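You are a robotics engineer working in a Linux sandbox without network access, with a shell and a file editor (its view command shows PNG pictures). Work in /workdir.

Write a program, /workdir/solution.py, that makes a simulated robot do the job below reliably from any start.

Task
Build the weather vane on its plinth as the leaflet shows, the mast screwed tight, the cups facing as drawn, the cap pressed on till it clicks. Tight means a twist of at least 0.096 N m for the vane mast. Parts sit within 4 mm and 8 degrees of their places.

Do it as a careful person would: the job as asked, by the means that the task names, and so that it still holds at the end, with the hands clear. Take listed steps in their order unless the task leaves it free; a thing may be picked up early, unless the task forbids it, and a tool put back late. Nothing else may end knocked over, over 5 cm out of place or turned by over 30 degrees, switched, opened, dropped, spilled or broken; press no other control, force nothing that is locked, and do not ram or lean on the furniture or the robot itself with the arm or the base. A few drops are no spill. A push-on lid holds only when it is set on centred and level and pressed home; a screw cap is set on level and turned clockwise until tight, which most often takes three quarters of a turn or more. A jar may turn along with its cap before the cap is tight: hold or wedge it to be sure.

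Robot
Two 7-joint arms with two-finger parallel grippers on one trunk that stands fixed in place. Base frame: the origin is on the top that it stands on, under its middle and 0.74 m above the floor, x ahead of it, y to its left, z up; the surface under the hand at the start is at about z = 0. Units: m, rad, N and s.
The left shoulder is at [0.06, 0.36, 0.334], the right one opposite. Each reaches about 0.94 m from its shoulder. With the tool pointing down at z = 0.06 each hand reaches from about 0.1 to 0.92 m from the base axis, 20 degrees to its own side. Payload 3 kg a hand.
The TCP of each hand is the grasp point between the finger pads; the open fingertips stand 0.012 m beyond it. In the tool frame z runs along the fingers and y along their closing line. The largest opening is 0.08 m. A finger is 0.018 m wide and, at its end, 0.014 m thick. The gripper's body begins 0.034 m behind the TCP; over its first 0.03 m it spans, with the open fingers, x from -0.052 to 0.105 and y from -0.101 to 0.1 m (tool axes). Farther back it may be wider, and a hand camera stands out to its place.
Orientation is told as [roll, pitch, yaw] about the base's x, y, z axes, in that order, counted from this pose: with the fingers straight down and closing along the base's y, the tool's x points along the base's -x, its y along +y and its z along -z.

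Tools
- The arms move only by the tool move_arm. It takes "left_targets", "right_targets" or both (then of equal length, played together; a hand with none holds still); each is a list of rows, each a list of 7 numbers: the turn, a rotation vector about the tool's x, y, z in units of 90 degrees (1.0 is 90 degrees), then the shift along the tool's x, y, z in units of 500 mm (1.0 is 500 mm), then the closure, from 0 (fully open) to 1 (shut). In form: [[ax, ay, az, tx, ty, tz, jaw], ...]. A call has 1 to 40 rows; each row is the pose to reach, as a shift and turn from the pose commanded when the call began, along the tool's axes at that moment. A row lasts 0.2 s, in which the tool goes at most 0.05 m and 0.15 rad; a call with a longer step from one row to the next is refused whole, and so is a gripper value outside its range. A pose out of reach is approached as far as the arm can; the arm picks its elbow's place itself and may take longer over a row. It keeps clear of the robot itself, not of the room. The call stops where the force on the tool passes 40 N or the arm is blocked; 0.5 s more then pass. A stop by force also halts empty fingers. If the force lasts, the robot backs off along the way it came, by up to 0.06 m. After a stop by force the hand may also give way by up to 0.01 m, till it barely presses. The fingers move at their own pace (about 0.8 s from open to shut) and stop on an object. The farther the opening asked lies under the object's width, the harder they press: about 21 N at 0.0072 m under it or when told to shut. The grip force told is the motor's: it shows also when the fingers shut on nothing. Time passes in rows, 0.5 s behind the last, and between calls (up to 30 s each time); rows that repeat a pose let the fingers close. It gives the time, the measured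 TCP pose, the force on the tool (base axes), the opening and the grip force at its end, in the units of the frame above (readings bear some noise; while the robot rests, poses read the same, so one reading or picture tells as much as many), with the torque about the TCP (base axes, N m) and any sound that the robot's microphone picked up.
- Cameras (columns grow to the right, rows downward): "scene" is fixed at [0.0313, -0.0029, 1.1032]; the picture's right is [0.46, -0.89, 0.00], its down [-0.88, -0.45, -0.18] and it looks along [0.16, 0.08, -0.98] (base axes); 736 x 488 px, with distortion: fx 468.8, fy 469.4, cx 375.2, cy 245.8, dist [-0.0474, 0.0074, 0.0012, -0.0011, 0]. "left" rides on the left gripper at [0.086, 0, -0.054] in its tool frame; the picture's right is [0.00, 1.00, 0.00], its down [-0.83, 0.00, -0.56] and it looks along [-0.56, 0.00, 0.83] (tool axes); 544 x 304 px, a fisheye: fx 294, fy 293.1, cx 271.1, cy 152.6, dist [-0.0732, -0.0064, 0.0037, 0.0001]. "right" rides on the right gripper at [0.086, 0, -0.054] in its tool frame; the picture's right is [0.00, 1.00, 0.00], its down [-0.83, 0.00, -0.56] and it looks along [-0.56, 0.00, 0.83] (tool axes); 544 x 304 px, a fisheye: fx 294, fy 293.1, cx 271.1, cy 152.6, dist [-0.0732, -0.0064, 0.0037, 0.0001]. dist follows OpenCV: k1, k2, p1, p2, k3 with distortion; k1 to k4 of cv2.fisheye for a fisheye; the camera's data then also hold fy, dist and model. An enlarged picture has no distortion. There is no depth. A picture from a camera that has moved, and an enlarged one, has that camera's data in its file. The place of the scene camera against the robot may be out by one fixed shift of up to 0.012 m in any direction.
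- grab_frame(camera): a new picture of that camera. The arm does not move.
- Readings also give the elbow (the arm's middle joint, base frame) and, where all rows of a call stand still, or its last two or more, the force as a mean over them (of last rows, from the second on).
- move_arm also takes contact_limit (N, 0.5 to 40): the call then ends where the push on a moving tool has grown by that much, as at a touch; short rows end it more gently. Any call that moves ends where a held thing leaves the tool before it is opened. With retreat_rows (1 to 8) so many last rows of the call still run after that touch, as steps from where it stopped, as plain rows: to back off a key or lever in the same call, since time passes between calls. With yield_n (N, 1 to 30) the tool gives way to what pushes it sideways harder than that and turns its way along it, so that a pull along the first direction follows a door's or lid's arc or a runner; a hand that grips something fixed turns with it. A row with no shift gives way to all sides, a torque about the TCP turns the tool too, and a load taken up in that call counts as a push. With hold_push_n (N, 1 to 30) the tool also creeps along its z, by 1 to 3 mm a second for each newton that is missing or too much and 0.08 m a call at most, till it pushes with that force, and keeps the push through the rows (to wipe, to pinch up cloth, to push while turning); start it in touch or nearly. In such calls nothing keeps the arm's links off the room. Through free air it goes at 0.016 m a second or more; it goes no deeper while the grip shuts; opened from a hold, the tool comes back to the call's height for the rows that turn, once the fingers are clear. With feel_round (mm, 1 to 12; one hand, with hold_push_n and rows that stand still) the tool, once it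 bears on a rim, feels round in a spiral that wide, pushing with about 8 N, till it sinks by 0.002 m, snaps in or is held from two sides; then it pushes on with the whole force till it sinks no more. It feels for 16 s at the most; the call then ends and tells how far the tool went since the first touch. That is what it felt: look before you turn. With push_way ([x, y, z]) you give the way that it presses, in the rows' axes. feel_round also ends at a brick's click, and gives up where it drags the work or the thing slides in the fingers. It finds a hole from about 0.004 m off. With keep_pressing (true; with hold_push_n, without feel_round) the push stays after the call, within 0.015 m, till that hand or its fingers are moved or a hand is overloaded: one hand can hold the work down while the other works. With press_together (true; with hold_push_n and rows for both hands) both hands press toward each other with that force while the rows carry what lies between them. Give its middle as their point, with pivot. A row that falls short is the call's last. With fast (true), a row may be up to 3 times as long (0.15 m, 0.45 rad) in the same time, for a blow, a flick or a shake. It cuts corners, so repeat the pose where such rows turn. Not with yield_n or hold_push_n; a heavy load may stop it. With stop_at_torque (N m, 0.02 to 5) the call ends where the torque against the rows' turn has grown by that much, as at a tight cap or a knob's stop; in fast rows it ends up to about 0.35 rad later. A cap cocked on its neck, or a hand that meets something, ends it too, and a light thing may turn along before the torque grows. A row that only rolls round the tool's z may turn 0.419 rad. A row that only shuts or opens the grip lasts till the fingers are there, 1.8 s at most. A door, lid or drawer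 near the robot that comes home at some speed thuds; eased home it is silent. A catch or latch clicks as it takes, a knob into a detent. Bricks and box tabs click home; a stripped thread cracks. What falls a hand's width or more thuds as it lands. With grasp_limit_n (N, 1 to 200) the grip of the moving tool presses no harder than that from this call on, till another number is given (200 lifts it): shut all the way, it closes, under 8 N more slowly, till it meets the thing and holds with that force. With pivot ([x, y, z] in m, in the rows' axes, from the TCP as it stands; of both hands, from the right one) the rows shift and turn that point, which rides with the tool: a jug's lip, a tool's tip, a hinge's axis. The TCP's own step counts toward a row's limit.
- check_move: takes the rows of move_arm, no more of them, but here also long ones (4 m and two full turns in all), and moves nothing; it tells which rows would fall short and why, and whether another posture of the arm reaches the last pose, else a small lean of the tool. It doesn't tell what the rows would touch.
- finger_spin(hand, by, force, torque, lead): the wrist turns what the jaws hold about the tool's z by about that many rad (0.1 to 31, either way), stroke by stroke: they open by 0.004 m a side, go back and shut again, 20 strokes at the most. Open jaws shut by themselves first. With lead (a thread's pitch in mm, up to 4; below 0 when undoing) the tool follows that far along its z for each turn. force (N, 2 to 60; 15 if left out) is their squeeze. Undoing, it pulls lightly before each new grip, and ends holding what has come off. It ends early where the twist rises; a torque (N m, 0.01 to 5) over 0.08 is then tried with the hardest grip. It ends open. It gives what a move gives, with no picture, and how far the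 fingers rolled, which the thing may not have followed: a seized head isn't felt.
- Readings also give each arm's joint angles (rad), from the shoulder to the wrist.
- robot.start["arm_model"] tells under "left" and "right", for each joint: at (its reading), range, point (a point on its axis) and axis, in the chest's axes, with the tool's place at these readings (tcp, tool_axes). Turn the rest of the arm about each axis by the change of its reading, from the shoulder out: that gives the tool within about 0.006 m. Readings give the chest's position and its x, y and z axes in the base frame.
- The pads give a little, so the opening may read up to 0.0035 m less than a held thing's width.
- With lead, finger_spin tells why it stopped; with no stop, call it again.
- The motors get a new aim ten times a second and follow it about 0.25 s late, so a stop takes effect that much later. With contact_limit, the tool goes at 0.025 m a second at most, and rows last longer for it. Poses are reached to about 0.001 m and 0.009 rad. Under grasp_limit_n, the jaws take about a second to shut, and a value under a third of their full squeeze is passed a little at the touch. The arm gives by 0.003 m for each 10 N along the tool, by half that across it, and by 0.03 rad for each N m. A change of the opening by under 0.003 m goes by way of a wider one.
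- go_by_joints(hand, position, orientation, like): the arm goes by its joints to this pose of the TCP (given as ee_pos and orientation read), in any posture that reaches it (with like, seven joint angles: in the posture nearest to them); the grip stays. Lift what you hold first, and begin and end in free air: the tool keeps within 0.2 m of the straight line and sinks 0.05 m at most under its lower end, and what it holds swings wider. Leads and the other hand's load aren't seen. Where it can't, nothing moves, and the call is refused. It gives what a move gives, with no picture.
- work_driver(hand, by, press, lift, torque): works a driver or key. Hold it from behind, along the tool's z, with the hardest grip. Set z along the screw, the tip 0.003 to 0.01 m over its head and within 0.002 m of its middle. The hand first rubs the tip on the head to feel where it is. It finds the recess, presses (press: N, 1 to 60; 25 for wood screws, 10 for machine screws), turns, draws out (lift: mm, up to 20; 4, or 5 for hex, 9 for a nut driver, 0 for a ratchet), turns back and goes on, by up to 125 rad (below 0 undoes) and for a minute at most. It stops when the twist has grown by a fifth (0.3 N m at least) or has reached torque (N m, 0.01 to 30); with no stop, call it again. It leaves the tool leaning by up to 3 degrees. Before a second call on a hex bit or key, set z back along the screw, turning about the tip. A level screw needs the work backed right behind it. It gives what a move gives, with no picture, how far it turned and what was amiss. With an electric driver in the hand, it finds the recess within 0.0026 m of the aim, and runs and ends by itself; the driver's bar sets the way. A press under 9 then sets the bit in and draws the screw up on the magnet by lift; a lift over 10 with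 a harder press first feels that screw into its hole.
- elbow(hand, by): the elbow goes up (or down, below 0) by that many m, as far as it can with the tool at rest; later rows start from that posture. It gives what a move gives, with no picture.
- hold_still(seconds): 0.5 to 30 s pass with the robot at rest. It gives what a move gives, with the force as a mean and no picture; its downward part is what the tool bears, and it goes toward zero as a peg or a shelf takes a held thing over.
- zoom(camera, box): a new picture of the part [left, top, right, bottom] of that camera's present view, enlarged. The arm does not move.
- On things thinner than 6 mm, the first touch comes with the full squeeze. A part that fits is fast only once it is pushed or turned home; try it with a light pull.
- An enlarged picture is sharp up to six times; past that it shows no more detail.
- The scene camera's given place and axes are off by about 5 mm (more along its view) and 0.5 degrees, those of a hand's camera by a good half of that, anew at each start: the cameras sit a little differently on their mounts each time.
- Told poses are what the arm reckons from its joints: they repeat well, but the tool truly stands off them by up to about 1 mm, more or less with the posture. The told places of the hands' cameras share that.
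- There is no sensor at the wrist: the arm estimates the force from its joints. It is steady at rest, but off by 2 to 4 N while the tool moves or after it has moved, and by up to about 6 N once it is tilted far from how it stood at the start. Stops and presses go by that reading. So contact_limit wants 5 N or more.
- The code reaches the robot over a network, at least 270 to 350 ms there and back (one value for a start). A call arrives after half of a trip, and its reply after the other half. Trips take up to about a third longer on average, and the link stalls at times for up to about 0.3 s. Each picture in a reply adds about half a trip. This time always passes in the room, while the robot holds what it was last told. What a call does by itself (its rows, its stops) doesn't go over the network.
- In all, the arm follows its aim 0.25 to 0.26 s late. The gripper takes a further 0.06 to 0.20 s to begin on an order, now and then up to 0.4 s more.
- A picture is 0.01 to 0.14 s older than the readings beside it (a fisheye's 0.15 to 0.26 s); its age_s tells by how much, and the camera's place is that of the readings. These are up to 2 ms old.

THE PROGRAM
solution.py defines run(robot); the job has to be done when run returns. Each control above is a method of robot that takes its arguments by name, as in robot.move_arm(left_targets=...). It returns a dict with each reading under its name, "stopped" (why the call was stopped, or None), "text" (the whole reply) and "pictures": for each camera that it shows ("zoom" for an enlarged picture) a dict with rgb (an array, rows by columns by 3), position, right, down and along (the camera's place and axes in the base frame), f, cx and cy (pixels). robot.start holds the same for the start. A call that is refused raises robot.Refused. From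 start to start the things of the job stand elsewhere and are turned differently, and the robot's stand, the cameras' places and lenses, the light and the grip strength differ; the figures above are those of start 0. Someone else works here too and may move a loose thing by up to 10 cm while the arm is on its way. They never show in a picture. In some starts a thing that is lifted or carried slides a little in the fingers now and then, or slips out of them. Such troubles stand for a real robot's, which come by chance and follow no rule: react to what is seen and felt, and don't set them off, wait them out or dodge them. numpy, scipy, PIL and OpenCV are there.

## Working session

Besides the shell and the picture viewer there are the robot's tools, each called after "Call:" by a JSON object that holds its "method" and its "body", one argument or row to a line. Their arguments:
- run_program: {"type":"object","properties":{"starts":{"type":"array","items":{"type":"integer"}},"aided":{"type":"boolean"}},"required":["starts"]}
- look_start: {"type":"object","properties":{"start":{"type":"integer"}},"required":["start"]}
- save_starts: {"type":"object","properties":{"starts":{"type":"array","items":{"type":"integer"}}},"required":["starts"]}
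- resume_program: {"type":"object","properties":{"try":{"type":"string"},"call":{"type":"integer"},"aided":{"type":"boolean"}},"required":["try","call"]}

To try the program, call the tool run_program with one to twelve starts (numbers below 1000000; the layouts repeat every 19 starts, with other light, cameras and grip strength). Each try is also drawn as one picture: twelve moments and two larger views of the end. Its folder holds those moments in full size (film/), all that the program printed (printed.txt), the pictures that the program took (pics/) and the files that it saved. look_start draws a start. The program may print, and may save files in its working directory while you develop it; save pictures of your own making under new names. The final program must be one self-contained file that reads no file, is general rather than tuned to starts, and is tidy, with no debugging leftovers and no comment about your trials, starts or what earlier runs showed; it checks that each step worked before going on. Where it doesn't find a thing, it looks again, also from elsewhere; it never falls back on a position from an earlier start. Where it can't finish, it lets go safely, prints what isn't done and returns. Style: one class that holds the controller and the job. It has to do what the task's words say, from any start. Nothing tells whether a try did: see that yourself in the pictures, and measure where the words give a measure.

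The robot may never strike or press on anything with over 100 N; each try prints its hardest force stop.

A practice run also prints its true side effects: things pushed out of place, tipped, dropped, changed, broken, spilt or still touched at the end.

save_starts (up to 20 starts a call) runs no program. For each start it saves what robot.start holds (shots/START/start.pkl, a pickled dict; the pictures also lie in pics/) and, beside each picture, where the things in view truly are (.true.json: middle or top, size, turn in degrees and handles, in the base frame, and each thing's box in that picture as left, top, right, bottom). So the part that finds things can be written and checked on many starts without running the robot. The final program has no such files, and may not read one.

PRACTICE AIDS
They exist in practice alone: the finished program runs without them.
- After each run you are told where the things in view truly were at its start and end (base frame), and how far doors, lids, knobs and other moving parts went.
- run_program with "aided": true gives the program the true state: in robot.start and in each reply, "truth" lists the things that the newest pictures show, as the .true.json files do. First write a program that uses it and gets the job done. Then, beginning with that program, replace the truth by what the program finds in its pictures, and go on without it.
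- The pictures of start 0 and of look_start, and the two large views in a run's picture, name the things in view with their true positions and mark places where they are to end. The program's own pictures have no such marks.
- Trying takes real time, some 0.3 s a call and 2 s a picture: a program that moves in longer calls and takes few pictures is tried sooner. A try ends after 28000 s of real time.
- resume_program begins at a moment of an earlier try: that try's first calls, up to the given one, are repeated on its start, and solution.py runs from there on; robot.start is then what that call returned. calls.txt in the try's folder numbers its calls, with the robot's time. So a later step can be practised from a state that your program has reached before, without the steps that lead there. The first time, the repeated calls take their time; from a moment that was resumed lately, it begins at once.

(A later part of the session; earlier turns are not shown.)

```bash
cd /workdir && sed -n 400,740p dev/p6_job.py
```

```text
        self.check_seated(hand, mast)
        if self.height(mast) > 1.8 * MM:
            self.screwed = mast.seat.proud - self.height(mast) - MM
            raise RuntimeError('the mast is not screwed home')
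        mast.T = self.place(mast.seat)

    def spin_down(self, mast):
        """Spins the mast till it is down by its thread's length and resists, or till the fingers slip on it."""
        option = self.best_way([mast], lambda part: grips([(0, 0, 173)], Y, 6, leans=[0]), roll=1)
        hand = option.hand
        self.reach_for(option, SEATED)
        for _ in range(7):
            turn = (mast.seat.proud - self.screwed) / PITCH * 2 * PI
            reply = self.call('finger_spin', hand=hand.name, by=np.clip(turn + 1.5, 1, 31), force=40, lead=PITCH / MM)
            hand.aim, hand.closure = hand.T, 1 - hand.opening / 0.08
            self.screwed += reply['fingers rolled'] / (2 * PI) * PITCH
            if turn - reply['fingers rolled'] < (1 if reply['stopped'] else -1):
                break
        else:
            raise RuntimeError('the mast binds on its thread')
        self.let_go(hand)
        mast.T = self.place(mast.seat)

    def press_home(self, cap):
        """Presses the cap with the shut fingertips, harder each time, until it has clicked and is right down."""
        option = self.best_way([cap], lambda part: grips([(0, 0, 33)], Y, 0, leans=[0]))
        hand = option.hand
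        self.reach_for(option, SEATED)
        self.open(hand, 0)
        above = hand.aim
        for limit in 14, 25, 32:
            if limit < 30 or not self.clicked:
                self.move(hand, shifted(above, -Z * 0.02), pace=MM, contact_limit=limit)
                self.move(hand, above, pace=5 * MM)
        self.let_go(hand)
        cap.built = self.inspect(hand, cap, SEATED) and self.sits(cap)
        if not (cap.built and self.clicked):
            raise RuntimeError('the cap has not clicked home')
        self.unsure = True

    # --------------------------------------------------------------------------------------------------- planning

    def plan(self, part, seat, balls):
        """The best pair of a way to take the part and a way to bring it to the seat with that same grip."""
        chains = []
        for hand in self.hands:
            pickings = self.pickings(hand, part, part.model.grips, balls)
            usable = [grip for grip in part.model.grips if any(option.grip is grip for option in pickings)]
            settings = self.settings(hand, part, usable, seat, balls, 4.5 * MM)
            chains += [[first, then] for first in pickings for then in settings if then.grip is first.grip]
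        return self.cheapest(chains)

    def plan_held(self, hand, seat):
        held = Record(T=inv(hand.grasp), width=hand.opening, cost=0.0)
        options = self.settings(hand, hand.load, [held], seat, self.surroundings(hand.load), 1.5 * MM)
        return (self.cheapest([[option] for option in options]) or [None])[0]

    def plan_aside(self, part, anyhow=False):
        """A way to move a part to a spot where it will be handy, or just to any free spot."""
        balls = self.surroundings(part)
        pickings = [[option] for hand in self.hands for option in self.pickings(hand, part, part.model.grips, balls)]
        if not self.cheapest(pickings):
            return None
        for spot in self.spots(part, anyhow):
            plan = self.plan(part, spot, balls)
            if plan:
                part.spot = spot
                return plan
        return None

    def plan_sweep(self, mast):
        """A way to take the mast by its post from which the hand can swing clockwise round it."""
        chains, balls, post = [], self.surroundings(mast), grips([(0, 0, 72)], Y, 20)
        for hand in self.hands:
            options = self.pickings(hand, mast, post, balls)
            for first in options:
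                turned = [yawed(-SWEEP * share)[:3, :3] @ first.T[:3, :3] for share in (0, 0.5, 1)]
                chain = [option for R in turned for option in options if option.grip is first.grip
                         and np.allclose(option.T[:3, :3], R, atol=0.05) and norm(option.q - first.q) < 1.6]
                chains += [chain] * (len(chain) == 3)
        plan = self.cheapest(chains)
        if not plan:
            raise RuntimeError('there is no room to tighten the mast')
        plan[0].postures = np.vstack([option.postures for option in plan])
        return plan[0]

    def will_be_handy(self, part, T):
        """Whether the part, lying at T, can be taken to its seat when its turn comes."""
        turn = next(k for k, step in enumerate(self.steps) if among(part, step))
        before = [other for step in self.steps[:turn] for other in step if not other.built]
        ghosts = [as_balls(apply(self.place(other.seat), other.model.points))
                  for other in before + self.steps[turn] if other is not part]
        plan = self.plan(Record(model=part.model, T=T), part.seat,
                         np.concatenate([self.surroundings(part, *before), *ghosts]))
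        return bool(plan) and sum(option.cost for option in plan) < 9

    def spots(self, part, anyhow=False):
        """Free places on the board where the part will be handy, the roomiest first; it rests no less upright there."""
        if part.spot:
            yield part.spot
        m, others = part.model, np.concatenate([apply(thing.T, thing.model.points) for thing in self.known(part)])
        room = cdist(self.free[:, :2], others[:, :2]).min(1)
        merit = (room.clip(max=m.radius + 0.06) + 0.7 * norm(self.free - self.plinth.T[:3, 3]).clip(max=0.26)
                 - 0.1 * norm(self.free - part.T[:3, 3]) + self.random.normal(0, 0.008, len(room)))
        rests = itertools.cycle(rest for rest in m.rests if rest[2] < 0.2 - part.T[2, 2])
        for k, rest in zip(np.argsort(-merit)[:30], rests):
            turn = rot(Z * self.random.uniform(-PI, PI)) @ aligning(rest, -Z)
            corners = (m.corners - m.middle) @ turn.T
            T = pose(self.free[k] - turn @ m.middle - Z * corners[:, 2].min(), turn)
            if room[k] > norm(corners[:, :2]).max() + 0.012 and (anyhow or self.will_be_handy(part, T)):
                yield Record(base=self.board, local=inv(self.board.T) @ T, entry=0.02)

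    def pickings(self, hand, part, grips_, balls):
        """The ways in which the hand reaches the part where it lies."""
        options = []
        for grip, same in itertools.product(grips_, part.model.same):
            T, opening = part.T @ same @ grip.T, min(0.08, grip.width + 0.018)
            rise = max(0, MM - self.headroom(T, hand_model(round(opening / MM)).boxes)) if T[2, 2] < 0.1 else np.inf
            if rise < 8 * MM:
                T = shifted(T, Z * rise)
                options.append(Record(grip=grip, T=T, start=shifted(T, -APPROACH * T[:3, 2]), opening=opening, seat=None,
                                      own=part.T, spare=2.5 * MM, cost=grip.cost + 1 + T[2, 2] + 150 * rise))
        return self.in_reach(hand, part, options, balls)

    def settings(self, hand, part, grips_, seat, balls, spare):
        """The ways in which the hand reaches a seat with the part, with so much room to spare."""
        options, goal = [], self.goal(seat)
        for grip, same in itertools.product(grips_, part.model.same):
            T, opening = goal @ same @ grip.T, min(0.08, grip.width + 0.012)
            if T[2, 2] < 0.2 and (grip.cost < RESCUE or seat.base is self.board):
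                rise = max(0, MM - self.headroom(T, hand_model(round(opening / MM)).boxes))
                T = shifted(T, Z * rise)
                options.append(Record(grip=grip, T=T, start=shifted(T, Z * (seat.entry + 0.025)), opening=opening,
                                      seat=seat, same=same, own=shifted(goal, Z * rise), spare=spare,
                                      cost=1 + T[2, 2] + (150 * rise if rise < 8 * MM else np.inf)))
        return self.in_reach(hand, part, options, balls)

    def in_reach(self, hand, part, options, balls):
        if not options:
            return []
        starts, start_costs = inverse(hand.arm, [option.start for option in options])
        ends, end_costs = inverse(hand.arm, [option.T for option in options], starts)
        balls = np.concatenate([balls, self.robot_balls(hand.other, hand.other.rest_q)])
        for option, start, end, cost in zip(options, starts, ends, np.maximum(start_costs, end_costs)):
            option.hand, option.part, option.start_q, option.q, option.balls = hand, part, start, end, balls
            option.checks = [self.arm_risk, self.hand_risk]
            option.cost += cost + 0.02 * norm(start - hand.q) ** 2 + 3 * max(0, -0.06 - hand.side * option.T[1, 3])
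            failures = [norm(end - q) < 0.5 for other, q in self.failures if other is hand]
            option.cost += 0.4 * len(failures) + 2 * sum(failures) ** 3 + (np.inf if norm(end - start) > 0.8 else 0)
        return [option for option in options if option.cost < 50]

    @staticmethod
    def cheapest(chains):
        """The chain of options with the least cost.  Risks add to the cost and are only worked out where needed."""
        queue = sorted((sum(option.cost for option in chain), k) for k, chain in enumerate(chains))
        while queue:
            bound, k = heapq.heappop(queue)
            option = max(chains[k], key=lambda option: len(option.checks))
            if sum(option.cost for option in chains[k]) <= bound:
                if not option.checks:
                    return chains[k]
                option.cost += option.checks.pop()(option)
            total = sum(option.cost for option in chains[k])
            if np.isfinite(total):
                heapq.heappush(queue, (total, k))
        return None

    @staticmethod
    def hand_risk(option):
        """How near the hand comes to other things.  Where the spindle is in its way, the part slides the last bit."""
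        T, boxes, option.drop = option.T, hand_model(round(option.opening / MM)).boxes, 0.0
        balls = option.balls[norm(option.balls[:, :3] - apply(T, -0.09 * Z)) < 0.21 + option.balls[:, 3]]
        top = option.seat.entry + 0.025 if option.seat else 0.05
        if option.seat:
            drops = np.arange(0, max(MM, option.seat.entry - 0.025), 4 * MM)
            first = bisect.bisect(drops, False, key=lambda drop: box_gap(shifted(T, Z * drop), boxes, balls) > 5 * MM)
            option.drop = drops[min(first, len(drops) - 1)]
        own, T = shifted(option.own, Z * option.drop), shifted(T, Z * option.drop)
        retreat = [shifted(T, -back * T[:3, 2]) for back in (0, 0.015, 0.035, APPROACH)]
        option.path = [shifted(T, Z * rise) for rise in np.linspace(0, top - option.drop, 3)] + retreat[1:]
        gap = 1
        for step in option.path:
            gap = min(gap, box_gap(step, boxes, balls))
            if gap < option.spare:
                return np.inf
        own = as_balls(apply(own, option.part.model.points))
        if any(box_gap(step, boxes, own) < 0.7 * MM for step in retreat):
            return np.inf
        return 2 * max(0, 1 - gap / 0.012) ** 2 + 15 * option.drop

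    def arm_risk(self, option):
        option.postures, costs = inverse(option.hand.arm, [option.path[k] for k in (0, 2, -1)], option.q)
        gaps = self.gaps(option.hand, option.postures, hand_model(round(option.opening / MM)).boxes, option.balls)
        return 0 if np.isfinite(costs).all() and gaps.min() > min(option.spare, 2.5 * MM) else np.inf

    def headroom(self, T, boxes):
        """How high some boxes that ride with the tool are above the ground."""
        corners = apply(T, boxes[:, :1] + boxes[:, 1:] * CORNERS)
        return (corners[..., 2] - self.ground(corners)).min()

    def known(self, *left_out):
        return [t for t in (self.plinth, *self.parts) if t.T is not None and not among(t, left_out)]

    def surroundings(self, *left_out):
        """Balls for all that the hands must keep clear of.  The plinth's top counts as ground instead."""
        return np.concatenate([self.fixtures] + [as_balls(apply(t.T, t.model.points) - Z * 4 * MM * (t is self.plinth))
                                                 for t in self.known(*left_out)])

    @staticmethod
    def robot_balls(hand, q):
        """Balls round an arm and its hand, with some room to spare."""
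        T, balls = links(hand.arm, q[None])
        grid = [(0, y, z, 40) for y in (-70, -35, 0, 35, 70) for z in (-55, -95, -130)]
        grid += [(0, y, -8, 24) for y in (-45, -15, 15, 45)] + [(88, 0, -60, 30), (50, 0, -80, 25), (-40, 0, -60, 28)]
        grid = np.array(grid) * MM
        return np.concatenate([balls[0], np.hstack([apply(T[0], grid[:, :3]), grid[:, 3:]])]) + (0, 0, 0, 0.015)

    def gaps(self, hand, postures, boxes, balls):
        """For each posture, the least distance of the arm and its hand from the balls and the walls."""
        result = []
        for T, own in zip(*links(hand.arm, postures)):
            moving = own[4:]
            high = balls[balls[:, 2] + balls[:, 3] > (moving[:, 2] - moving[:, 3]).min() - 0.03]
            middles, halves = apply(T, boxes[:, 0]), boxes[:, 1] @ np.abs(T[:3, :3]).T
            result.append(min(box_gap(T, boxes, np.concatenate([balls, own[:13]])),
                              (cdist(moving[:, :3], high[:, :3]) - moving[:, 3:] - high[:, 3]).min(initial=1),
                              (self.walls - (middles + halves)[:, :2]).min(),
                              (self.walls - moving[:, :2] - moving[:, 3:]).min(),
                              (moving[:, 2] - moving[:, 3]).min() - self.floor,
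                              self.headroom(T, boxes) + 2.5 * MM))
        return np.array(result)

    def hand_boxes(self, hand):
        boxes = hand_model(round(hand.opening / MM)).boxes
        if hand.load is None:
            return boxes
        return np.concatenate([boxes, [bounds(apply(hand.grasp, solid)) for solid in hand.load.model.solids]])

    def make_room(self, option):
        """Sends the other arm to rest if it stands in the way of an option."""
        hand = option.hand
        boxes, balls = hand_model(round(option.opening / MM)).boxes, self.robot_balls(hand.other, hand.other.q)
        if self.gaps(hand, np.vstack([option.postures, option.start_q]), boxes, balls).min() < 2.5 * MM:
            self.park(hand.other)

    def park(self, hand):
        """Sends an arm to rest, after the other one if that is in its way."""
        for mover in hand, hand.other, hand:
            if norm(hand.q - hand.rest_q) > 0.2:
                self.follow(mover, self.route(mover, mover.rest_q) or [], mover.rest)

    def travel(self, hand, T, q):
        """Goes through free air to a pose and posture."""
        for rounds in 2, 4, 6, 8:
            route = self.route(hand, q, rounds)
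            if route is not None and self.follow(hand, route, T):
                return
            self.park(hand.other)
        raise RuntimeError('there is no free way for the arm')

    def follow(self, hand, route, end):
        """Goes along a route, and tells whether the arm took every leg of it."""
        for q in route:
            T = end if q is route[-1] else forward(hand.arm, q[None])[0][0]
            hand.trail.append(hand.q)
            try:
                reply = self.call('go_by_joints', hand=hand.name, position=T[:3, 3].tolist(), like=q.tolist(),
                                  orientation=Rotation.from_matrix(T[:3, :3] @ TOOL_DOWN).as_euler('xyz').tolist())
            except self.robot.Refused:
                hand.refused.append(np.append(hand.q, q))
                return False
            self.after_move(hand, T, reply)
        return True

    def route(self, hand, goal, rounds=2):
        """The postures on the shortest free way to another one; None if no way is found."""
        if norm(goal - hand.q) < 1e-3:
            return []
        boxes, ends = self.hand_boxes(hand), np.array([hand.q, goal])
        balls = np.concatenate([self.surroundings(hand.load), self.robot_balls(hand.other, hand.other.q)])
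        end_gaps, end_places = self.gaps(hand, ends, boxes, balls), forward(hand.arm, ends)[0][:, :3, 3]

        def risk(first, last):
            if any(norm(leg - np.append(first, last)) < 0.3 for leg in hand.refused):
                return np.inf
            postures = np.linspace(first, last, 4 + int(np.abs(last - first) @ (20, 20, 12, 14, 6, 6, 3)))
            places = forward(hand.arm, postures)[0][:, :3, 3]
            line = np.linspace(places[0], places[-1], 20)
            if cdist(places, line).min(1).max() > 0.17 or places[:, 2].min() < line[:, 2].min() - 0.04:
                return np.inf
            need, worst = (end_gaps + 0.08 * cdist(places, end_places)).min(1).clip(max=0.02) - 2 * MM, 0
            for k in (2, 0, 1, 3):
                gaps = self.gaps(hand, postures[k::4], boxes, balls)
                if (gaps < need[k::4].clip(max=8 * MM)).any():
                    return np.inf
                worst = max(worst, (need[k::4] - gaps).max())
            return 250 * worst

        nodes, risks = np.vstack([ends, hand.rest_q, *hand.trail[-3:]]), {}
        for _ in range(rounds):
            vias = self.vias(hand, ends)
            nodes = np.vstack([nodes, vias[self.gaps(hand, vias, boxes, balls) > 8 * MM]])
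            lengths = 0.7 + cdist(nodes, nodes)
            for leg in risks:
                lengths[leg] = lengths[leg[::-1]] = lengths[leg] + risks[leg]
            for _ in range(200):
                before, way = dijkstra(lengths, indices=0, return_predecessors=True)[1], [1]
                while way[0] > 0:
                    way.insert(0, before[way[0]])
                if way[0] < 0:
                    break
                leg = next((leg for leg in zip(way, way[1:]) if leg not in risks and leg[::-1] not in risks), None)
                if leg is None:
                    return list(nodes[way[1:]])
                risks[leg] = risk(*nodes[list(leg)])
                lengths[leg] = lengths[leg[::-1]] = lengths[leg] + risks[leg]
        return None

    def vias(self, hand, ends, count=24):
        """Random postures round the ends of a way and between them, mostly higher up."""
        seeds = ends[0] + self.random.uniform(-1, 2, (count, 1)).clip(0, 1) * (ends[1] - ends[0])
        twists = self.random.normal((0, 0.03 * hand.side, 0.15, 0, 0, 0), [0.07] * 3 + [0.15] * 3, (count, 6))
        twists *= self.random.uniform(0.2, 1.5, (count, 1))
        postures, costs = inverse(hand.arm, [twisted(T, twist, T[:3, 3])
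                                             for T, twist in zip(forward(hand.arm, seeds)[0], twists)], seeds)
        return postures[np.isfinite(costs)]

    # ---------------------------------------------------------------------------------------------------- looking

    def look(self, hand, centre, radius):
        """An enlarged picture of a ball of space from a hand's camera."""
        local = apply(inv(hand.T @ hand.mount), centre)
        lens, off_axis = hand.lens, angle(local, Z)
        size = np.array(lens['rgb'].shape[1::-1])
        pixel = lens['f'] * off_axis * (1 + lens['dist'][0] * off_axis ** 2) * unit(local[:2])
        half = np.clip(lens['f'] * radius / norm(local), 45, 150)
        middle = np.clip(pixel + (lens['cx'], lens['cy']), half, size - half)
        return self.zoom(hand, [*(middle - half), *(middle + half)])

    def zoom(self, hand, frame):
        picture = self.robot.zoom(camera=hand.name, box=[int(v) for v in frame])['pictures']['zoom']
```

```bash
cd /workdir && sed -n 740,1030p dev/p6_job.py; cat dev/harness.py
```

```text
        picture = self.robot.zoom(camera=hand.name, box=[int(v) for v in frame])['pictures']['zoom']
        return make_view(picture['rgb'], hand.T @ hand.mount, picture['f'], picture['cx'], picture['cy'])

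    def calibrate(self, hand):
        """Finds how the camera sits on the hand from its view of the open fingers."""
        views = [self.look(hand, apply(hand.T, (0, side * 0.05, -0.003)), 0.028) for side in (1, -1)]
        fingers = Record(model=OPEN_FINGERS, T=hand.T, pivot=hand.mount[:3, 3], slack=slack(5, 0.35, 0.35))
        fit(views, [fingers])
        if fingers.match > 0.75:
            hand.mount, hand.calibrated = inv(fingers.T) @ hand.T @ hand.mount, True

    def overview(self, first):
        """Enlarged pictures of the board from above by both hands; after the first ones, from somewhere else."""
        views = []
        for hand in self.hands:
            ahead, aside = (0, 0) if first else self.random.uniform((-0.02, -0.08), (0.12, 0.08))
            T = pose((0.31 + ahead, self.board.T[1, 3] + hand.side * (0.24 + aside), 0.365),
                     TOOL_DOWN @ rot(Y * (0.3 + 2 * ahead)))
            self.open(hand, 0.08)
            self.travel(hand, T, inverse(hand.arm, T)[0][0])
        for hand in self.hands:
            if not hand.calibrated:
                self.calibrate(hand)
            views += [self.zoom(hand, (left, 10, left + 220, 230)) for left in (40, 162, 284) if hand.calibrated]
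        return views

    def survey(self):
        """Finds the loose parts anew.  It looks again from elsewhere for one that is missing or had a mishap."""
        views, found = [], []
        sought = sorted((part for part in self.parts if not part.built),
                        key=lambda part: -norm(bounds(np.concatenate(part.model.dyed))[1]) + (part.colour == 'black'))
        last_seen = [Record(**vars(part)) for part in sought if part.T is not None and part is not self.suspect]
        for attempt, needed in enumerate((0.55, 0.45, 0.4, 0.35)):
            views += self.overview(first=attempt == 0)
            if views and (self.plinth.T is not None or self.find_plinth(views)):
                self.sort_out(views, found, wide=attempt > 0)
                for part in sought:
                    if not among(part, found) and (attempt or part is not self.suspect):
                        found += [part] * self.find_part(views, part, found, last_seen, needed, thorough=attempt > 0)
                if len(found) == len(sought):
                    break
        if self.plinth.T is None:
            raise RuntimeError('the plinth is not to be seen')
        for part in sought:
            if not among(part, found):
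                part.T = None
        self.map_board(views)
        self.unsure, self.suspect = False, None

    def sort_out(self, views, found, wide):
        """Classifies the pixels, sees how the arrow and the rotor stand, and blots out all that is known."""
        for view in views:
            classify(view, self.board, wide)
        built = [part for part in self.parts if part.built]
        for base in built:
            if base.spins and not wide:
                self.find_turn(views, base)
        for view, thing in itertools.product(views, self.hand_models() + built + found):
            blot(view, thing)
        for view in views:
            blot(view, Record(model=LABEL, T=self.board.T))

    def find_turn(self, views, base):
        riders = [part for part in self.parts if part is base or (part.built and part.seat.base is base)]

        def belief(turn):
            T = base.T @ yawed(turn) @ inv(base.T)
            return np.mean([agreement(views, Record(model=part.model, colour=part.colour, T=T @ part.T))[0]
                            for part in riders]) - 0.02 * abs(turn)

        self.carry(base, base.T @ yawed(max(np.radians(np.arange(-180, 180, 4)), key=belief)))
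        self.accept(self.measure(views, base, SWAYING))

    def find_plinth(self, views):
        """Finds the plinth, and north by the colours of the compass on it."""
        for view in views:
            classify(view, self.board)
        best = find(views, self.plinth, self.hand_models(), lambda point: self.board.T[2, 3])
        if best.score < 0.3:
            return False
        point = part_model([box((14, 32), 10, (0, 0.5))])
        self.plinth.T = levelled(max((best.T @ same for same in self.plinth.model.same), key=lambda T: sum(
            agreement(views, Record(model=point, colour=colour, T=T @ yawed(k * PI / 2)))[0]
            for k, colour in enumerate(COMPASS))))
        self.board.T = yawed(wrap(heading(best.T[:3, 0]), PI / 2), best.T[:3, 3] - Z * PLINTH_HEIGHT)
        self.walls = self.board.T[:2, 3] + ROOM
        return True

    def find_part(self, views, part, found, last_seen, needed, thorough):
        others = [thing for thing in self.known() if thing.built] + found + self.hand_models()
        alike = [other.T for other in last_seen if (other.name, other.colour) == (part.name, part.colour)]
        best = find(views, part, others, self.ground, alike, [self.place(part.seat)] * part.seat.base.built, thorough)
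        if best.score < needed:
            return False
        if part.T is None or gap_between(part.model, part.T, best.T) > 6 * MM:
            part.handy = None
        part.T, part.spot = best.T, None
        if self.sits(part):
            part.built, part.T = True, shifted(self.place(part.seat), Z * part.seat.proud)
        for view in views:
            blot(view, part)
        return True

    def map_board(self, views):
        """Notes the bare places on the board, the low wooden holders and the leaflet that stands behind it."""
        grid = apply(self.board.T, np.mgrid[-0.09:0.171:0.01, -0.37:0.371:0.01, :1].reshape(3, -1).T)
        bare, holders = np.zeros(len(grid), bool), [np.zeros((0, 3))]
        for view in views:
            empty = cv2.erode(np.uint8(view.maps['board'] > 0.3) & view.open, np.ones((25, 25)), borderValue=0)
            bare |= cv2.remap(empty, np.float32(project(view, grid))[None], None, cv2.INTER_NEAREST)[0] > 0
            wood = cv2.erode(np.uint8(view.maps['wood'] > 0.5) & view.open, RIM[:5, :5])
            holders.append(back_project(view, np.argwhere(wood[::4, ::4])[:, ::-1] * 4, self.floor + 0.01))
        holders = np.unique((np.concatenate(holders) / (5 * MM)).round(), axis=0) * 5 * MM
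        holders = holders[lies_over(self.board, holders)] * (1, 1, 0) + Z * (self.floor + 0.009)
        self.free = grid[bare]
        self.fixtures = np.concatenate([self.stand, as_balls(holders), as_balls(apply(self.board.T, LEAFLET), 0.008),
                                        as_balls(apply(self.board.T, BOARD_RIM - Z * 4 * MM))])

    def hand_models(self):
        return [Record(model=hand_model(round(hand.opening / MM)), T=hand.T) for hand in self.hands]

    def inspect(self, hand, thing, leeways):
        """Measures a thing with one hand's camera, and tells whether it was recognised."""
        view = self.look(hand, apply(thing.T, thing.model.middle), thing.model.radius + 0.012)
        return self.accept(self.measure([view], thing, leeways))

    def watch(self, hand, part):
        """Measures a part and the thing that it goes onto with both cameras; tells whether the part was recognised."""
        base = part.seat.base
        centre = apply(self.place(part.seat), Z * (min(self.height(part), part.seat.entry) + 8 * MM))
        views = [self.look(h, centre, 0.045) for h in (hand, hand.other)]
        views[1].slack = slack(0.8, 0.12, 0.12)
        lower = self.measure(views, base, SWAYING if base.spins else FIXED)
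        self.accept(lower)
        upper = self.measure(views, part, HELD if hand.load else SEATED)
        fit(views, [lower, upper], self.hand_models() + self.known(base, part), search=False)
        self.accept(lower)
        return self.accept(upper)

    def measure(self, views, thing, leeways):
        """The best fit of a thing's model near its expected pose; the search is widened while the fit is poor."""
        trials, best = self.trials(thing, leeways), None
        leeway = trials[0].slack
        for trial in trials:
            if best and best.score > 0.93 - 2.6 * trial.handicap:
                break
            fit([Record(**vars(view)) for view in views], [trial], self.hand_models() + self.known(thing))
            trial.score, trial.slack = trial.match - trial.handicap, leeway
            best = best if best and best.score >= trial.score else trial
        return best

    def trials(self, thing, leeways):
        """The poses from which to fit a thing's model, the likeliest first."""
        holder = next((hand for hand in self.hands if hand.load is thing), None)
        T = self.unloaded(thing) if leeways is FIXED or leeways is SWAYING else thing.T
        m = showing(thing.model, T) if leeways is RESTING else thing.model
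        pivot, axes, firmness, slid = m.middle, np.eye(3), 1, []
        if holder:
            pad, line, across = apply(holder.T, Z * 3 * MM), holder.T[:3, 1], holder.T[:3, 0]
            if holder.square:  # the pads keep the part's upright square to the closing line
                across, firmness = unit(np.cross(line, T[:3, 2])), (1, 1, 1, 1, 1, 5)
                T = twisted(T, np.append(np.zeros(3), across * (line @ T[:3, 2])), pad)
            pivot, axes = apply(inv(T), pad), np.stack([line, np.cross(across, line), across], 1)
            slid = [(twisted(T, np.append(-Z * drop, line * turn), pad), leeways[-1], 0.12) for drop, turn in SLIDES]
        return [Record(thing=thing, holder=holder, model=m, pivot=pivot, axes=axes, T=start, slack=leeway / firmness,
                       handicap=handicap)
                for start, leeway, handicap in [(T, leeway, 0.04 * k) for k, leeway in enumerate(leeways)] + slid]

    def accept(self, trial):
        """Takes a fitted pose as the thing's own if enough of its edges were found."""
        if trial.match > 0.5:
            self.carry(trial.thing, trial.T)
            if trial.holder:
                trial.holder.grasp = inv(trial.holder.T) @ trial.T
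        return trial.match > 0.5

    def unloaded(self, thing):
        """The pose of a built thing when nothing presses on it: level on its seat."""
        home = thing.T if thing is self.plinth else self.place(thing.seat)
        return yawed(heading((home if thing.name == 'mast' else thing.T)[:3, 0]), home[:3, 3])

    def carry(self, base, T):
        """Gives a thing a new pose; all that is built on it goes along."""
        for part in self.parts:
            if part.built and part.seat.base is base:
                self.carry(part, T @ inv(base.T) @ part.T)
        base.T = T

    def post_watcher(self, option):
        """Brings the free hand's camera to where it sees the part's seat from the side."""
        hand, watcher, part = option.hand, option.hand.other, option.part
        self.open(watcher, 0.08)
        target = apply(self.place(part.seat), Z * (part.seat.entry - part.model.peg + 4 * MM))
        holding = shifted(option.T, Z * part.seat.entry)
        screens = [Record(model=hand_model(round(hand.opening / MM)), T=holding)] + self.known(part, part.seat.base)
        first_sight = unit((apply(holding, hand.mount[:3, 3]) - target) * (1, 1, 0))
        balls = [self.robot_balls(hand, q) for q in (*option.postures, hand.q)]
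        self.view_from_aside(watcher, target, screens, balls,
                             lambda sights: 3 * (sights @ first_sight) ** 2 + 3 * (sights[:, 2] + 0.35) ** 2)

    def view_from_aside(self, hand, target, screens, balls, dislike):
        """Takes a hand to a free place from which its camera sees the target, if there is one."""
        way, rise, distance, roll, pan, nod = self.random.uniform(
            (-PI, 0.1, 0.2, -1.6, -0.5, -0.2), (PI, 1.0, 0.5, 1.6, 0.5, 0.3), (2500, 6)).T
        sights = Rotation.from_euler('yz', np.stack([rise, way], 1))
        cameras = np.tile(np.eye(4), (len(way), 1, 1))
        cameras[:, :3, :3] = (sights.as_matrix() @ np.stack([Y, Z, X], 1)
                              @ Rotation.from_euler('xyz', np.stack([-nod, pan, roll], 1)).as_matrix())
        cameras[:, :3, 3] = target - distance[:, None] * sights.apply(X)
        tools = cameras @ inv(hand.mount)
        tools = tools[(tools[:, 2, 3] > self.floor + 0.05) & (hand.side * (tools[:, 1, 3] - target[1]) > -0.05)]
        postures, costs = inverse(hand.arm, tools)
        costs += 0.15 * norm(postures - hand.q)
        if self.in_view(hand, target) and not self.failures:
            tools, postures, costs = np.vstack([tools, [hand.T]]), np.vstack([postures, hand.q]), np.append(costs, -0.3)
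        eyes = (tools @ hand.mount)[:, :3, 3]
        costs += dislike(unit(target - eyes)) + 7 * norm(target - eyes)
        spots = target + np.concatenate([ring(8 * MM, z, 6) for z in (0, 6 * MM)])
        balls, boxes = np.concatenate([self.surroundings(), *balls]), self.hand_boxes(hand)
        ranking = []
        for k in np.argsort(costs)[:np.isfinite(costs).sum()]:
            if len(ranking) > 2 and costs[k] > sorted(ranking)[2][0]:
                break
            if self.gaps(hand, postures[k][None], boxes, balls)[0] > 0.012:
                ranking.append((costs[k] + 8 * hidden(eyes[k], spots, screens, 0).mean(), k))
        for _, k in sorted(ranking)[:6]:
            route = self.route(hand, postures[k], rounds=1)
            if route is not None and self.follow(hand, route, tools[k]):
                return

    @staticmethod
    def in_view(hand, point):
        x, y, z = apply(inv(hand.T @ hand.mount), point)
        return abs(x) < 0.6 * z and -0.35 * z < y < 0.25 * z

    # -------------------------------------------------------------------------------------------------- the robot

    def told_pose(self, name):
        turn = Rotation.from_euler('xyz', self.reading[name + '_orientation']).as_matrix()
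        return pose(self.reading[name + '_ee_pos'], turn @ TOOL_DOWN)

    def read(self):
        for hand in self.hands:
            hand.T, hand.q = self.told_pose(hand.name), np.array(self.reading[hand.name + '_joint angles'])
            hand.opening = max(0.0, self.reading[hand.name + '_opening'])
            if hand.load:
                hand.load.T = hand.T @ hand.grasp

    def call(self, control, **arguments):
        self.reading = getattr(self.robot, control)(**arguments)
        self.read()
        self.clicked |= 'snap' in self.reading['text'] or 'click' in self.reading['text']
        return self.reading

    def move(self, hand, *poses, pace=0.04, **options):
        """Moves the tool straight from pose to pose, by at most `pace` in a row."""
        rows, back = [], inv(hand.aim)
        last = np.zeros(6)
        for T in poses:
            relative = back @ T
            goal = np.concatenate([rotvec(relative[:3, :3]), relative[:3, 3]])
            count = int(max(norm((goal - last)[:3]) / 0.12, norm((goal - last)[3:]) / pace)) + 1
            rows += [[*(row[:3] / (PI / 2)), *(row[3:] / 0.5), hand.closure]
                     for row in np.linspace(last, goal, count + 1)[1:]]
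            last = goal
        reply = self.call('move_arm', **{hand.name + '_targets': np.array(rows).tolist()}, **options)
        return self.after_move(hand, poses[-1], reply, touching='contact_limit' in options)

    def after_move(self, hand, aim, reply, touching=False):
        """Keeps track of the commanded pose and of the load; tells whether the move ran to its end."""
        complete = not reply['stopped'] and 'out of reach' not in reply['text']
        hand.aim = aim if complete else hand.T
        if hand.load and hand.opening < 2 * MM:
            part, hand.load = hand.load, None
            part.T = part.lay
            raise RuntimeError(f'the {part.name} slipped out of the fingers')
        if not complete and not touching:
            raise RuntimeError(reply['stopped'] or 'a pose is out of reach')
        return complete

    def open(self, hand, opening, limit=200):
        if abs(hand.closure - (1 - opening / 0.08)) > 0.01:
            hand.closure = 1 - opening / 0.08
            self.move(hand, hand.aim, grasp_limit_n=limit)


# ======================================================================= development harness (not part of the final)
import pickle, time, os, sys
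from PIL import Image
NAMES={'north tile':('tile','red'),'east tile':('tile','yellow'),'south tile':('tile','blue'),'west tile':('tile','green'),'bearing bead':('bead','white'),
 'arrow shaft':('shaft','wood'),'arrow head':('head','red'),'tail fin':('fin','blue'),'spacer tube':('spacer','black'),'rotor cross':('cross','wood'),
 'wind cup':('cup','white'),'vane mast':('mast','wood'),'spindle cap':('cap','black')}
def from_truth(t):
    name,colour=NAMES[t['name']]; m=KIT[name]; R=rot(Z*np.radians(t['yaw']-(90 if name=='cup' else 0)))
    return Record(name=name,colour=colour,model=m,T=pose(np.array(t['centre'])-R@m.middle,R),seat=None,tilt=t['tilt'])
def overlay(view,things,others=()):
    im=view.rgb.copy()
    for k,t in enumerate(things):
        _,px,_=edge_points(view,t,[o for o in (*things,*others) if o is not t],200)
        for u,v in px: cv2.circle(im,(int(round(u*8)),int(round(v*8))),6,[(0,255,255),(255,0,255)][k%2],-1,cv2.LINE_AA,3)
    return im[::-1,::-1]
def tilt_of(T): return np.degrees(angle(T[:3,2],Z))
def show_T(t): return f"{(apply(t.T,t.model.middle)/MM).round(1)} y{np.degrees(heading(t.T[:3,0])):.1f} t{tilt_of(t.T):.1f}"
class Dev(VaneBuilder):
    n=0; ncall=0; truth=()
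    def __init__(s,robot):
        s.log=open('log.txt','w'); s.cpu=time.process_time()
        if 'arm_model' in robot.start and robot.start['clock']<0.1: super().__init__(robot)
        else: s.resume(robot)
    def resume(s,robot):
        import glob
        for f in sorted(glob.glob('/workdir/runs/*/state_*.pkl'))[::-1]:
            if abs(float(f.split('_t')[-1][:-4])-robot.start['clock'])<0.35:
                d=pickle.load(open(f,'rb'))
                if all(norm(np.subtract(d['reading'][k],robot.start[k]))<0.002 for k in('left_ee_pos','right_ee_pos')): break
        else: raise SystemExit('no state')
        s.__dict__.update(d); s.robot=robot; s.reading=robot.start; s.board.model=BOARD
        fresh=[p for st in leaflet(make_thing('plinth','brown')) for p in st]
        for t,n in zip(s.parts,fresh):
            t.seat.local,t.seat.entry,t.seat.proud=n.seat.local,n.seat.entry,n.seat.proud
            for k,v in vars(n).items(): vars(t).setdefault(k,v)
        for t in(s.plinth,*s.parts): t.model=KIT[t.name]
        for h in s.hands: vars(h).setdefault('refused',[]); vars(h).setdefault('square',bool(h.load) and h.load.name!='cup')
        for k,v in dict(mishaps=0,screwed=0.0,suspect=None).items(): vars(s).setdefault(k,v)
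        s.read(); s.note('resumed',f)
        while len(s.steps)>1 and s.steps[0][0].name!=s.step_name: del s.steps[0]
    def save(s):
        ms=[(t,t.model) for t in(s.plinth,s.board,*s.parts)]
        for t,_ in ms: t.model=None
        d={k:v for k,v in s.__dict__.items() if k not in('robot','log','cpu','tried','fits')}; d['reading']={k:v for k,v in s.reading.items() if k!='pictures'}
        pickle.dump(d,open(f"state_{s.ncall:04d}_t{s.last_clock:.1f}.pkl",'wb'))
        for t,m in ms: t.model=m
    last_clock=0
    def advance(s,step):
        s.step_name=step[0].name; s.note('== advance',step[0].name,'call',s.ncall,'load',[h.load and h.load.name for h in s.hands],'unsure' if s.unsure else '')
        if not any(h.work for h in s.hands) and s.ncall: s.save()
        try: return super().advance(step)
        except (RuntimeError,s.robot.Refused) as e: s.note('!! TROUBLE',e); raise
        except Exception as e:
            import traceback; s.note('!! CRASH',traceback.format_exc()); raise
    def note(s,*a,views=None,things=None,others=()):
        tag=''
        if views:
            s.n+=1; tag=f'#{s.n:03d}'
            ims=[overlay(v,things,others) for v in views]
            if len(ims)>3: ims=[np.vstack(ims[k::len(ims)//2]) for k in range(len(ims)//2)] if len(ims)%2==0 else ims
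            H=max(i.shape[0] for i in ims)
            Image.fromarray(np.hstack([np.pad(i,((0,H-i.shape[0]),(0,0),(0,0))) for i in ims])).save(f'v{s.n:03d}.jpg',quality=88)
            pickle.dump(dict(views=[(v.T,v.f,v.centre,cv2.imencode('.jpg',v.rgb,[1,97])[1]) for v in views],things=[(getattr(getattr(t,'thing',t),'name',''),t.T) for t in things],
               hands=[(h.T,h.opening) for h in s.hands],world=[(t.name,t.T) for t in s.known()]),open(f'v{s.n:03d}.pkl','wb'))
        print(f"{s.reading['clock']:6.1f}",tag,*a,file=s.log,flush=True)
    def call(s,control,**k):
        cpu=time.process_time()-s.cpu; s.ncall+=1
        try: r=super().call(control,**k)
        except s.robot.Refused as e: s.note('REFUSED',control,e); raise
        s.cpu=time.process_time(); s.last_clock=r['clock']
        h=k.get('hand') or ('left' if 'left_targets' in k else 'right')
        extra=[l for l in r['text'].split('\n') if not l.startswith(('left_','right_','clock','chest','truth')) and 'joints allow' not in l and 'so far' not in l and 'head pan' not in l]
        s.note('  ',s.ncall,control[:4],h[0],r[h+'_ee_pos'],r[h+'_orientation'],'F',r[h+'_wrist_force'],'op',r[h+'_opening'],r[h+'_gripper_force'],
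               {a:b for a,b in k.items() if a not in('hand','position','orientation','like','left_targets','right_targets','grasp_limit_n')} or '',
               'dq %.2f'%np.abs(np.array(k['like'])-r[h+'_joint angles']).max() if 'like' in k else '','cpu %.1f'%cpu if cpu>1.5 else '',*extra)
        return r
    def zoom(s,hand,frame):
        s.ncall+=1
        r=s.robot.zoom(camera=hand.name,box=[int(v) for v in frame]); p=r['pictures']['zoom']; s.last_clock=r.get('clock',s.last_clock)
        s.truth=r.get('truth',[])+[t for t in s.truth if t.get('at')==s.reading['clock']]
        for t in s.truth: t['at']=s.reading['clock']
        return make_view(p['rgb'],hand.T@hand.mount,p['f'],p['cx'],p['cy'])
    def against(s,x):
        mid=apply(x.T,x.model.middle)
        c=[t for t in s.truth if NAMES.get(t['name'],[0])[0]==x.name and norm(t['centre']-mid)<0.03]
        if not c: return ''
        t=min(c,key=lambda t:norm(t['centre']-mid))
        return f"| err {((mid-t['centre'])/MM).round(1)} true y{t['yaw']-(90 if x.name=='cup' else 0):.0f} t{t['tilt']}"
    def measure(s,views,thing,lee):
        t=super().measure(views,thing,lee); t.kind={id(RESTING):'rest',id(HELD):'held',id(SEATED):'seat',id(FIXED):'fix',id(SWAYING):'sway'}[id(lee)]; t.before=thing.T; t.views=views
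        s.fits=[t]+getattr(s,'fits',[]); return t
    def report(s):
        trials,s.fits=s.fits,[]
        for k,tr in enumerate(trials):
            t=tr.thing; views=tr.views; off=f"d{norm(apply(t.T,t.model.middle)-apply(tr.before,t.model.middle))/MM:.1f}/{np.degrees(norm(rotvec((inv(t.T)@tr.before)[:3,:3]))):.0f}"
            if len(views)>1 and k==0: off+=f" off {(apply(inv(s.place(t.seat))@t.T,-Z*t.model.peg)/MM+Z*t.model.peg/MM).round(1)}"
            s.note('M',t.name,tr.kind,f"m{tr.match:.2f}{'W'*round(tr.handicap/0.04)}",show_T(t),off,s.against(t),views=views if k==0 else None,things=trials,others=s.hand_models()+s.known(*(x.thing for x in trials)))
    def inspect(s,*a): r=super().inspect(*a); s.report(); return r
    def watch(s,*a): r=super().watch(*a); s.report(); return r
    def find_turn(s,*a): super().find_turn(*a); t=s.fits.pop(0); s.note('M',t.thing.name,'turn',f'm{t.match:.2f}',show_T(t.thing),s.against(t.thing))
    def calibrate(s,hand):
        m=hand.mount; super().calibrate(hand); s.note('cal',hand.name,hand.calibrated,((hand.mount-m)[:3,3]/MM).round(1),np.degrees(rotvec((inv(m)@hand.mount)[:3,:3])).round(2))
    def map_board(s,views):
        super().map_board(views); s.note('survey',len(views),'free',len(s.free),views=views[-6:],things=s.known(),others=s.hand_models())
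        for t in(s.plinth,*s.parts):
            if t.T is None: s.note('   S MISSING',t.colour,t.name)
            elif not t.built or t is s.plinth: s.note('   S',t.colour,t.name,show_T(t),s.against(t))
    def go_to(s,o):
        s.note('option',o.part.colour,o.part.name,o.hand.name,'to',o.seat and getattr(o.seat.base,'name','board'),f"w{o.grip.width/MM:.0f} tilt{np.degrees(angle(o.T[:3,2],-Z)):.0f} cost{o.cost:.1f} drop{o.drop/MM:.0f}",'at',(o.T[:3,3]/MM).round())
        super().go_to(o)
    def post_watcher(s,o):
        super().post_watcher(o); w=o.hand.other; d=s.place(o.part.seat)[:3,3]-(w.T@w.mount)[:3,3]
        s.note('watcher',w.name,f'dist {norm(d):.2f} way {np.degrees(heading(d)):.0f} down {np.degrees(np.arcsin(-unit(d)[2])):.0f}')
```

```bash
cd /workdir && (OMP_NUM_THREADS=1 timeout 500 python3 dev/fake.py 13 1 > dev/tmp/f1.txt 2>&1 &) ; OMP_NUM_THREADS=1 timeout 500 python3 dev/fake.py 5 4 > dev/tmp/f2.txt 2>&1; sleep 20; tail -n 12 dev/tmp/f1.txt | cut -c1-200; tail -n 12 dev/tmp/f2.txt | cut -c1-200
```

```text
  shaft wood   l w24 tilt 10 c0.7 ->mast   tilt 10 c1.2 drop52 t292 j51 cpu32
  fin   blue   r w4 tilt 10 c1.3 ->shaft  tilt 10 c0.9 drop0 t323 j55 cpu35
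  head  red    r w4 tilt 10 c0.5 ->shaft  tilt 10 c0.7 drop0 t361 j63 cpu38
  spacerblack  r w14 tilt 10 c0.1 ->mast   tilt 10 c0.4 drop8 t392 j69 cpu41
  cross wood   r w24 tilt 20 c0.2 ->mast   tilt 20 c0.1 drop0 t426 j74 cpu42
  cup   white  r w36 tilt 15 c0.3 ->cross  tilt 15 c0.2 drop0 t462 j80 cpu44
  cup   white  r w36 tilt 0 c0.4 ->cross  tilt 0 c0.2 drop0 t494 j86 cpu46
  cup   white  r w33 tilt 59 c1.6 ->cross  tilt 10 c0.2 drop0 t526 j92 cpu48
  cup   red    l w36 tilt 15 c0.9 ->cross  tilt 15 c0.3 drop0 t560 j98 cpu50
  cap   black  r w18 tilt 0 c0.2 ->mast   tilt 0 c0.4 drop0 t593 j104 cpu52
  cap   black  r w0 tilt 0 c0.1 The weather vane is built.
END 4 t645 cpu54 j 111
```

```bash
cd /workdir && OMP_NUM_THREADS=1 timeout 550 python3 dev/tmp/det.py 0 4 5 12 2>&1 | tail -n 30 | cut -c1-220
```

```text
0 plinth 0.47 [-0.6 -1.   0.8] 0.0 2.1
4 plinth 0.52 [-0.9 -0.7  0.4] 0.1 1.5
  cup   white   0.53 m0.98 [-1.  1.  5.] 75deg tilt 73/69 far 0.00 near 0.49 t3.2
  spacerblack   0.47 m0.69 [-1.  0. -0.] 0deg tilt 0/0 far 0.28 near 0.23 t1.2
5 plinth 0.53 [-0.   0.6 -0.2] -0.1 1.2
12 plinth 0.54 [ 1.1 -0.3 -1.1] -0.1 1.1
```

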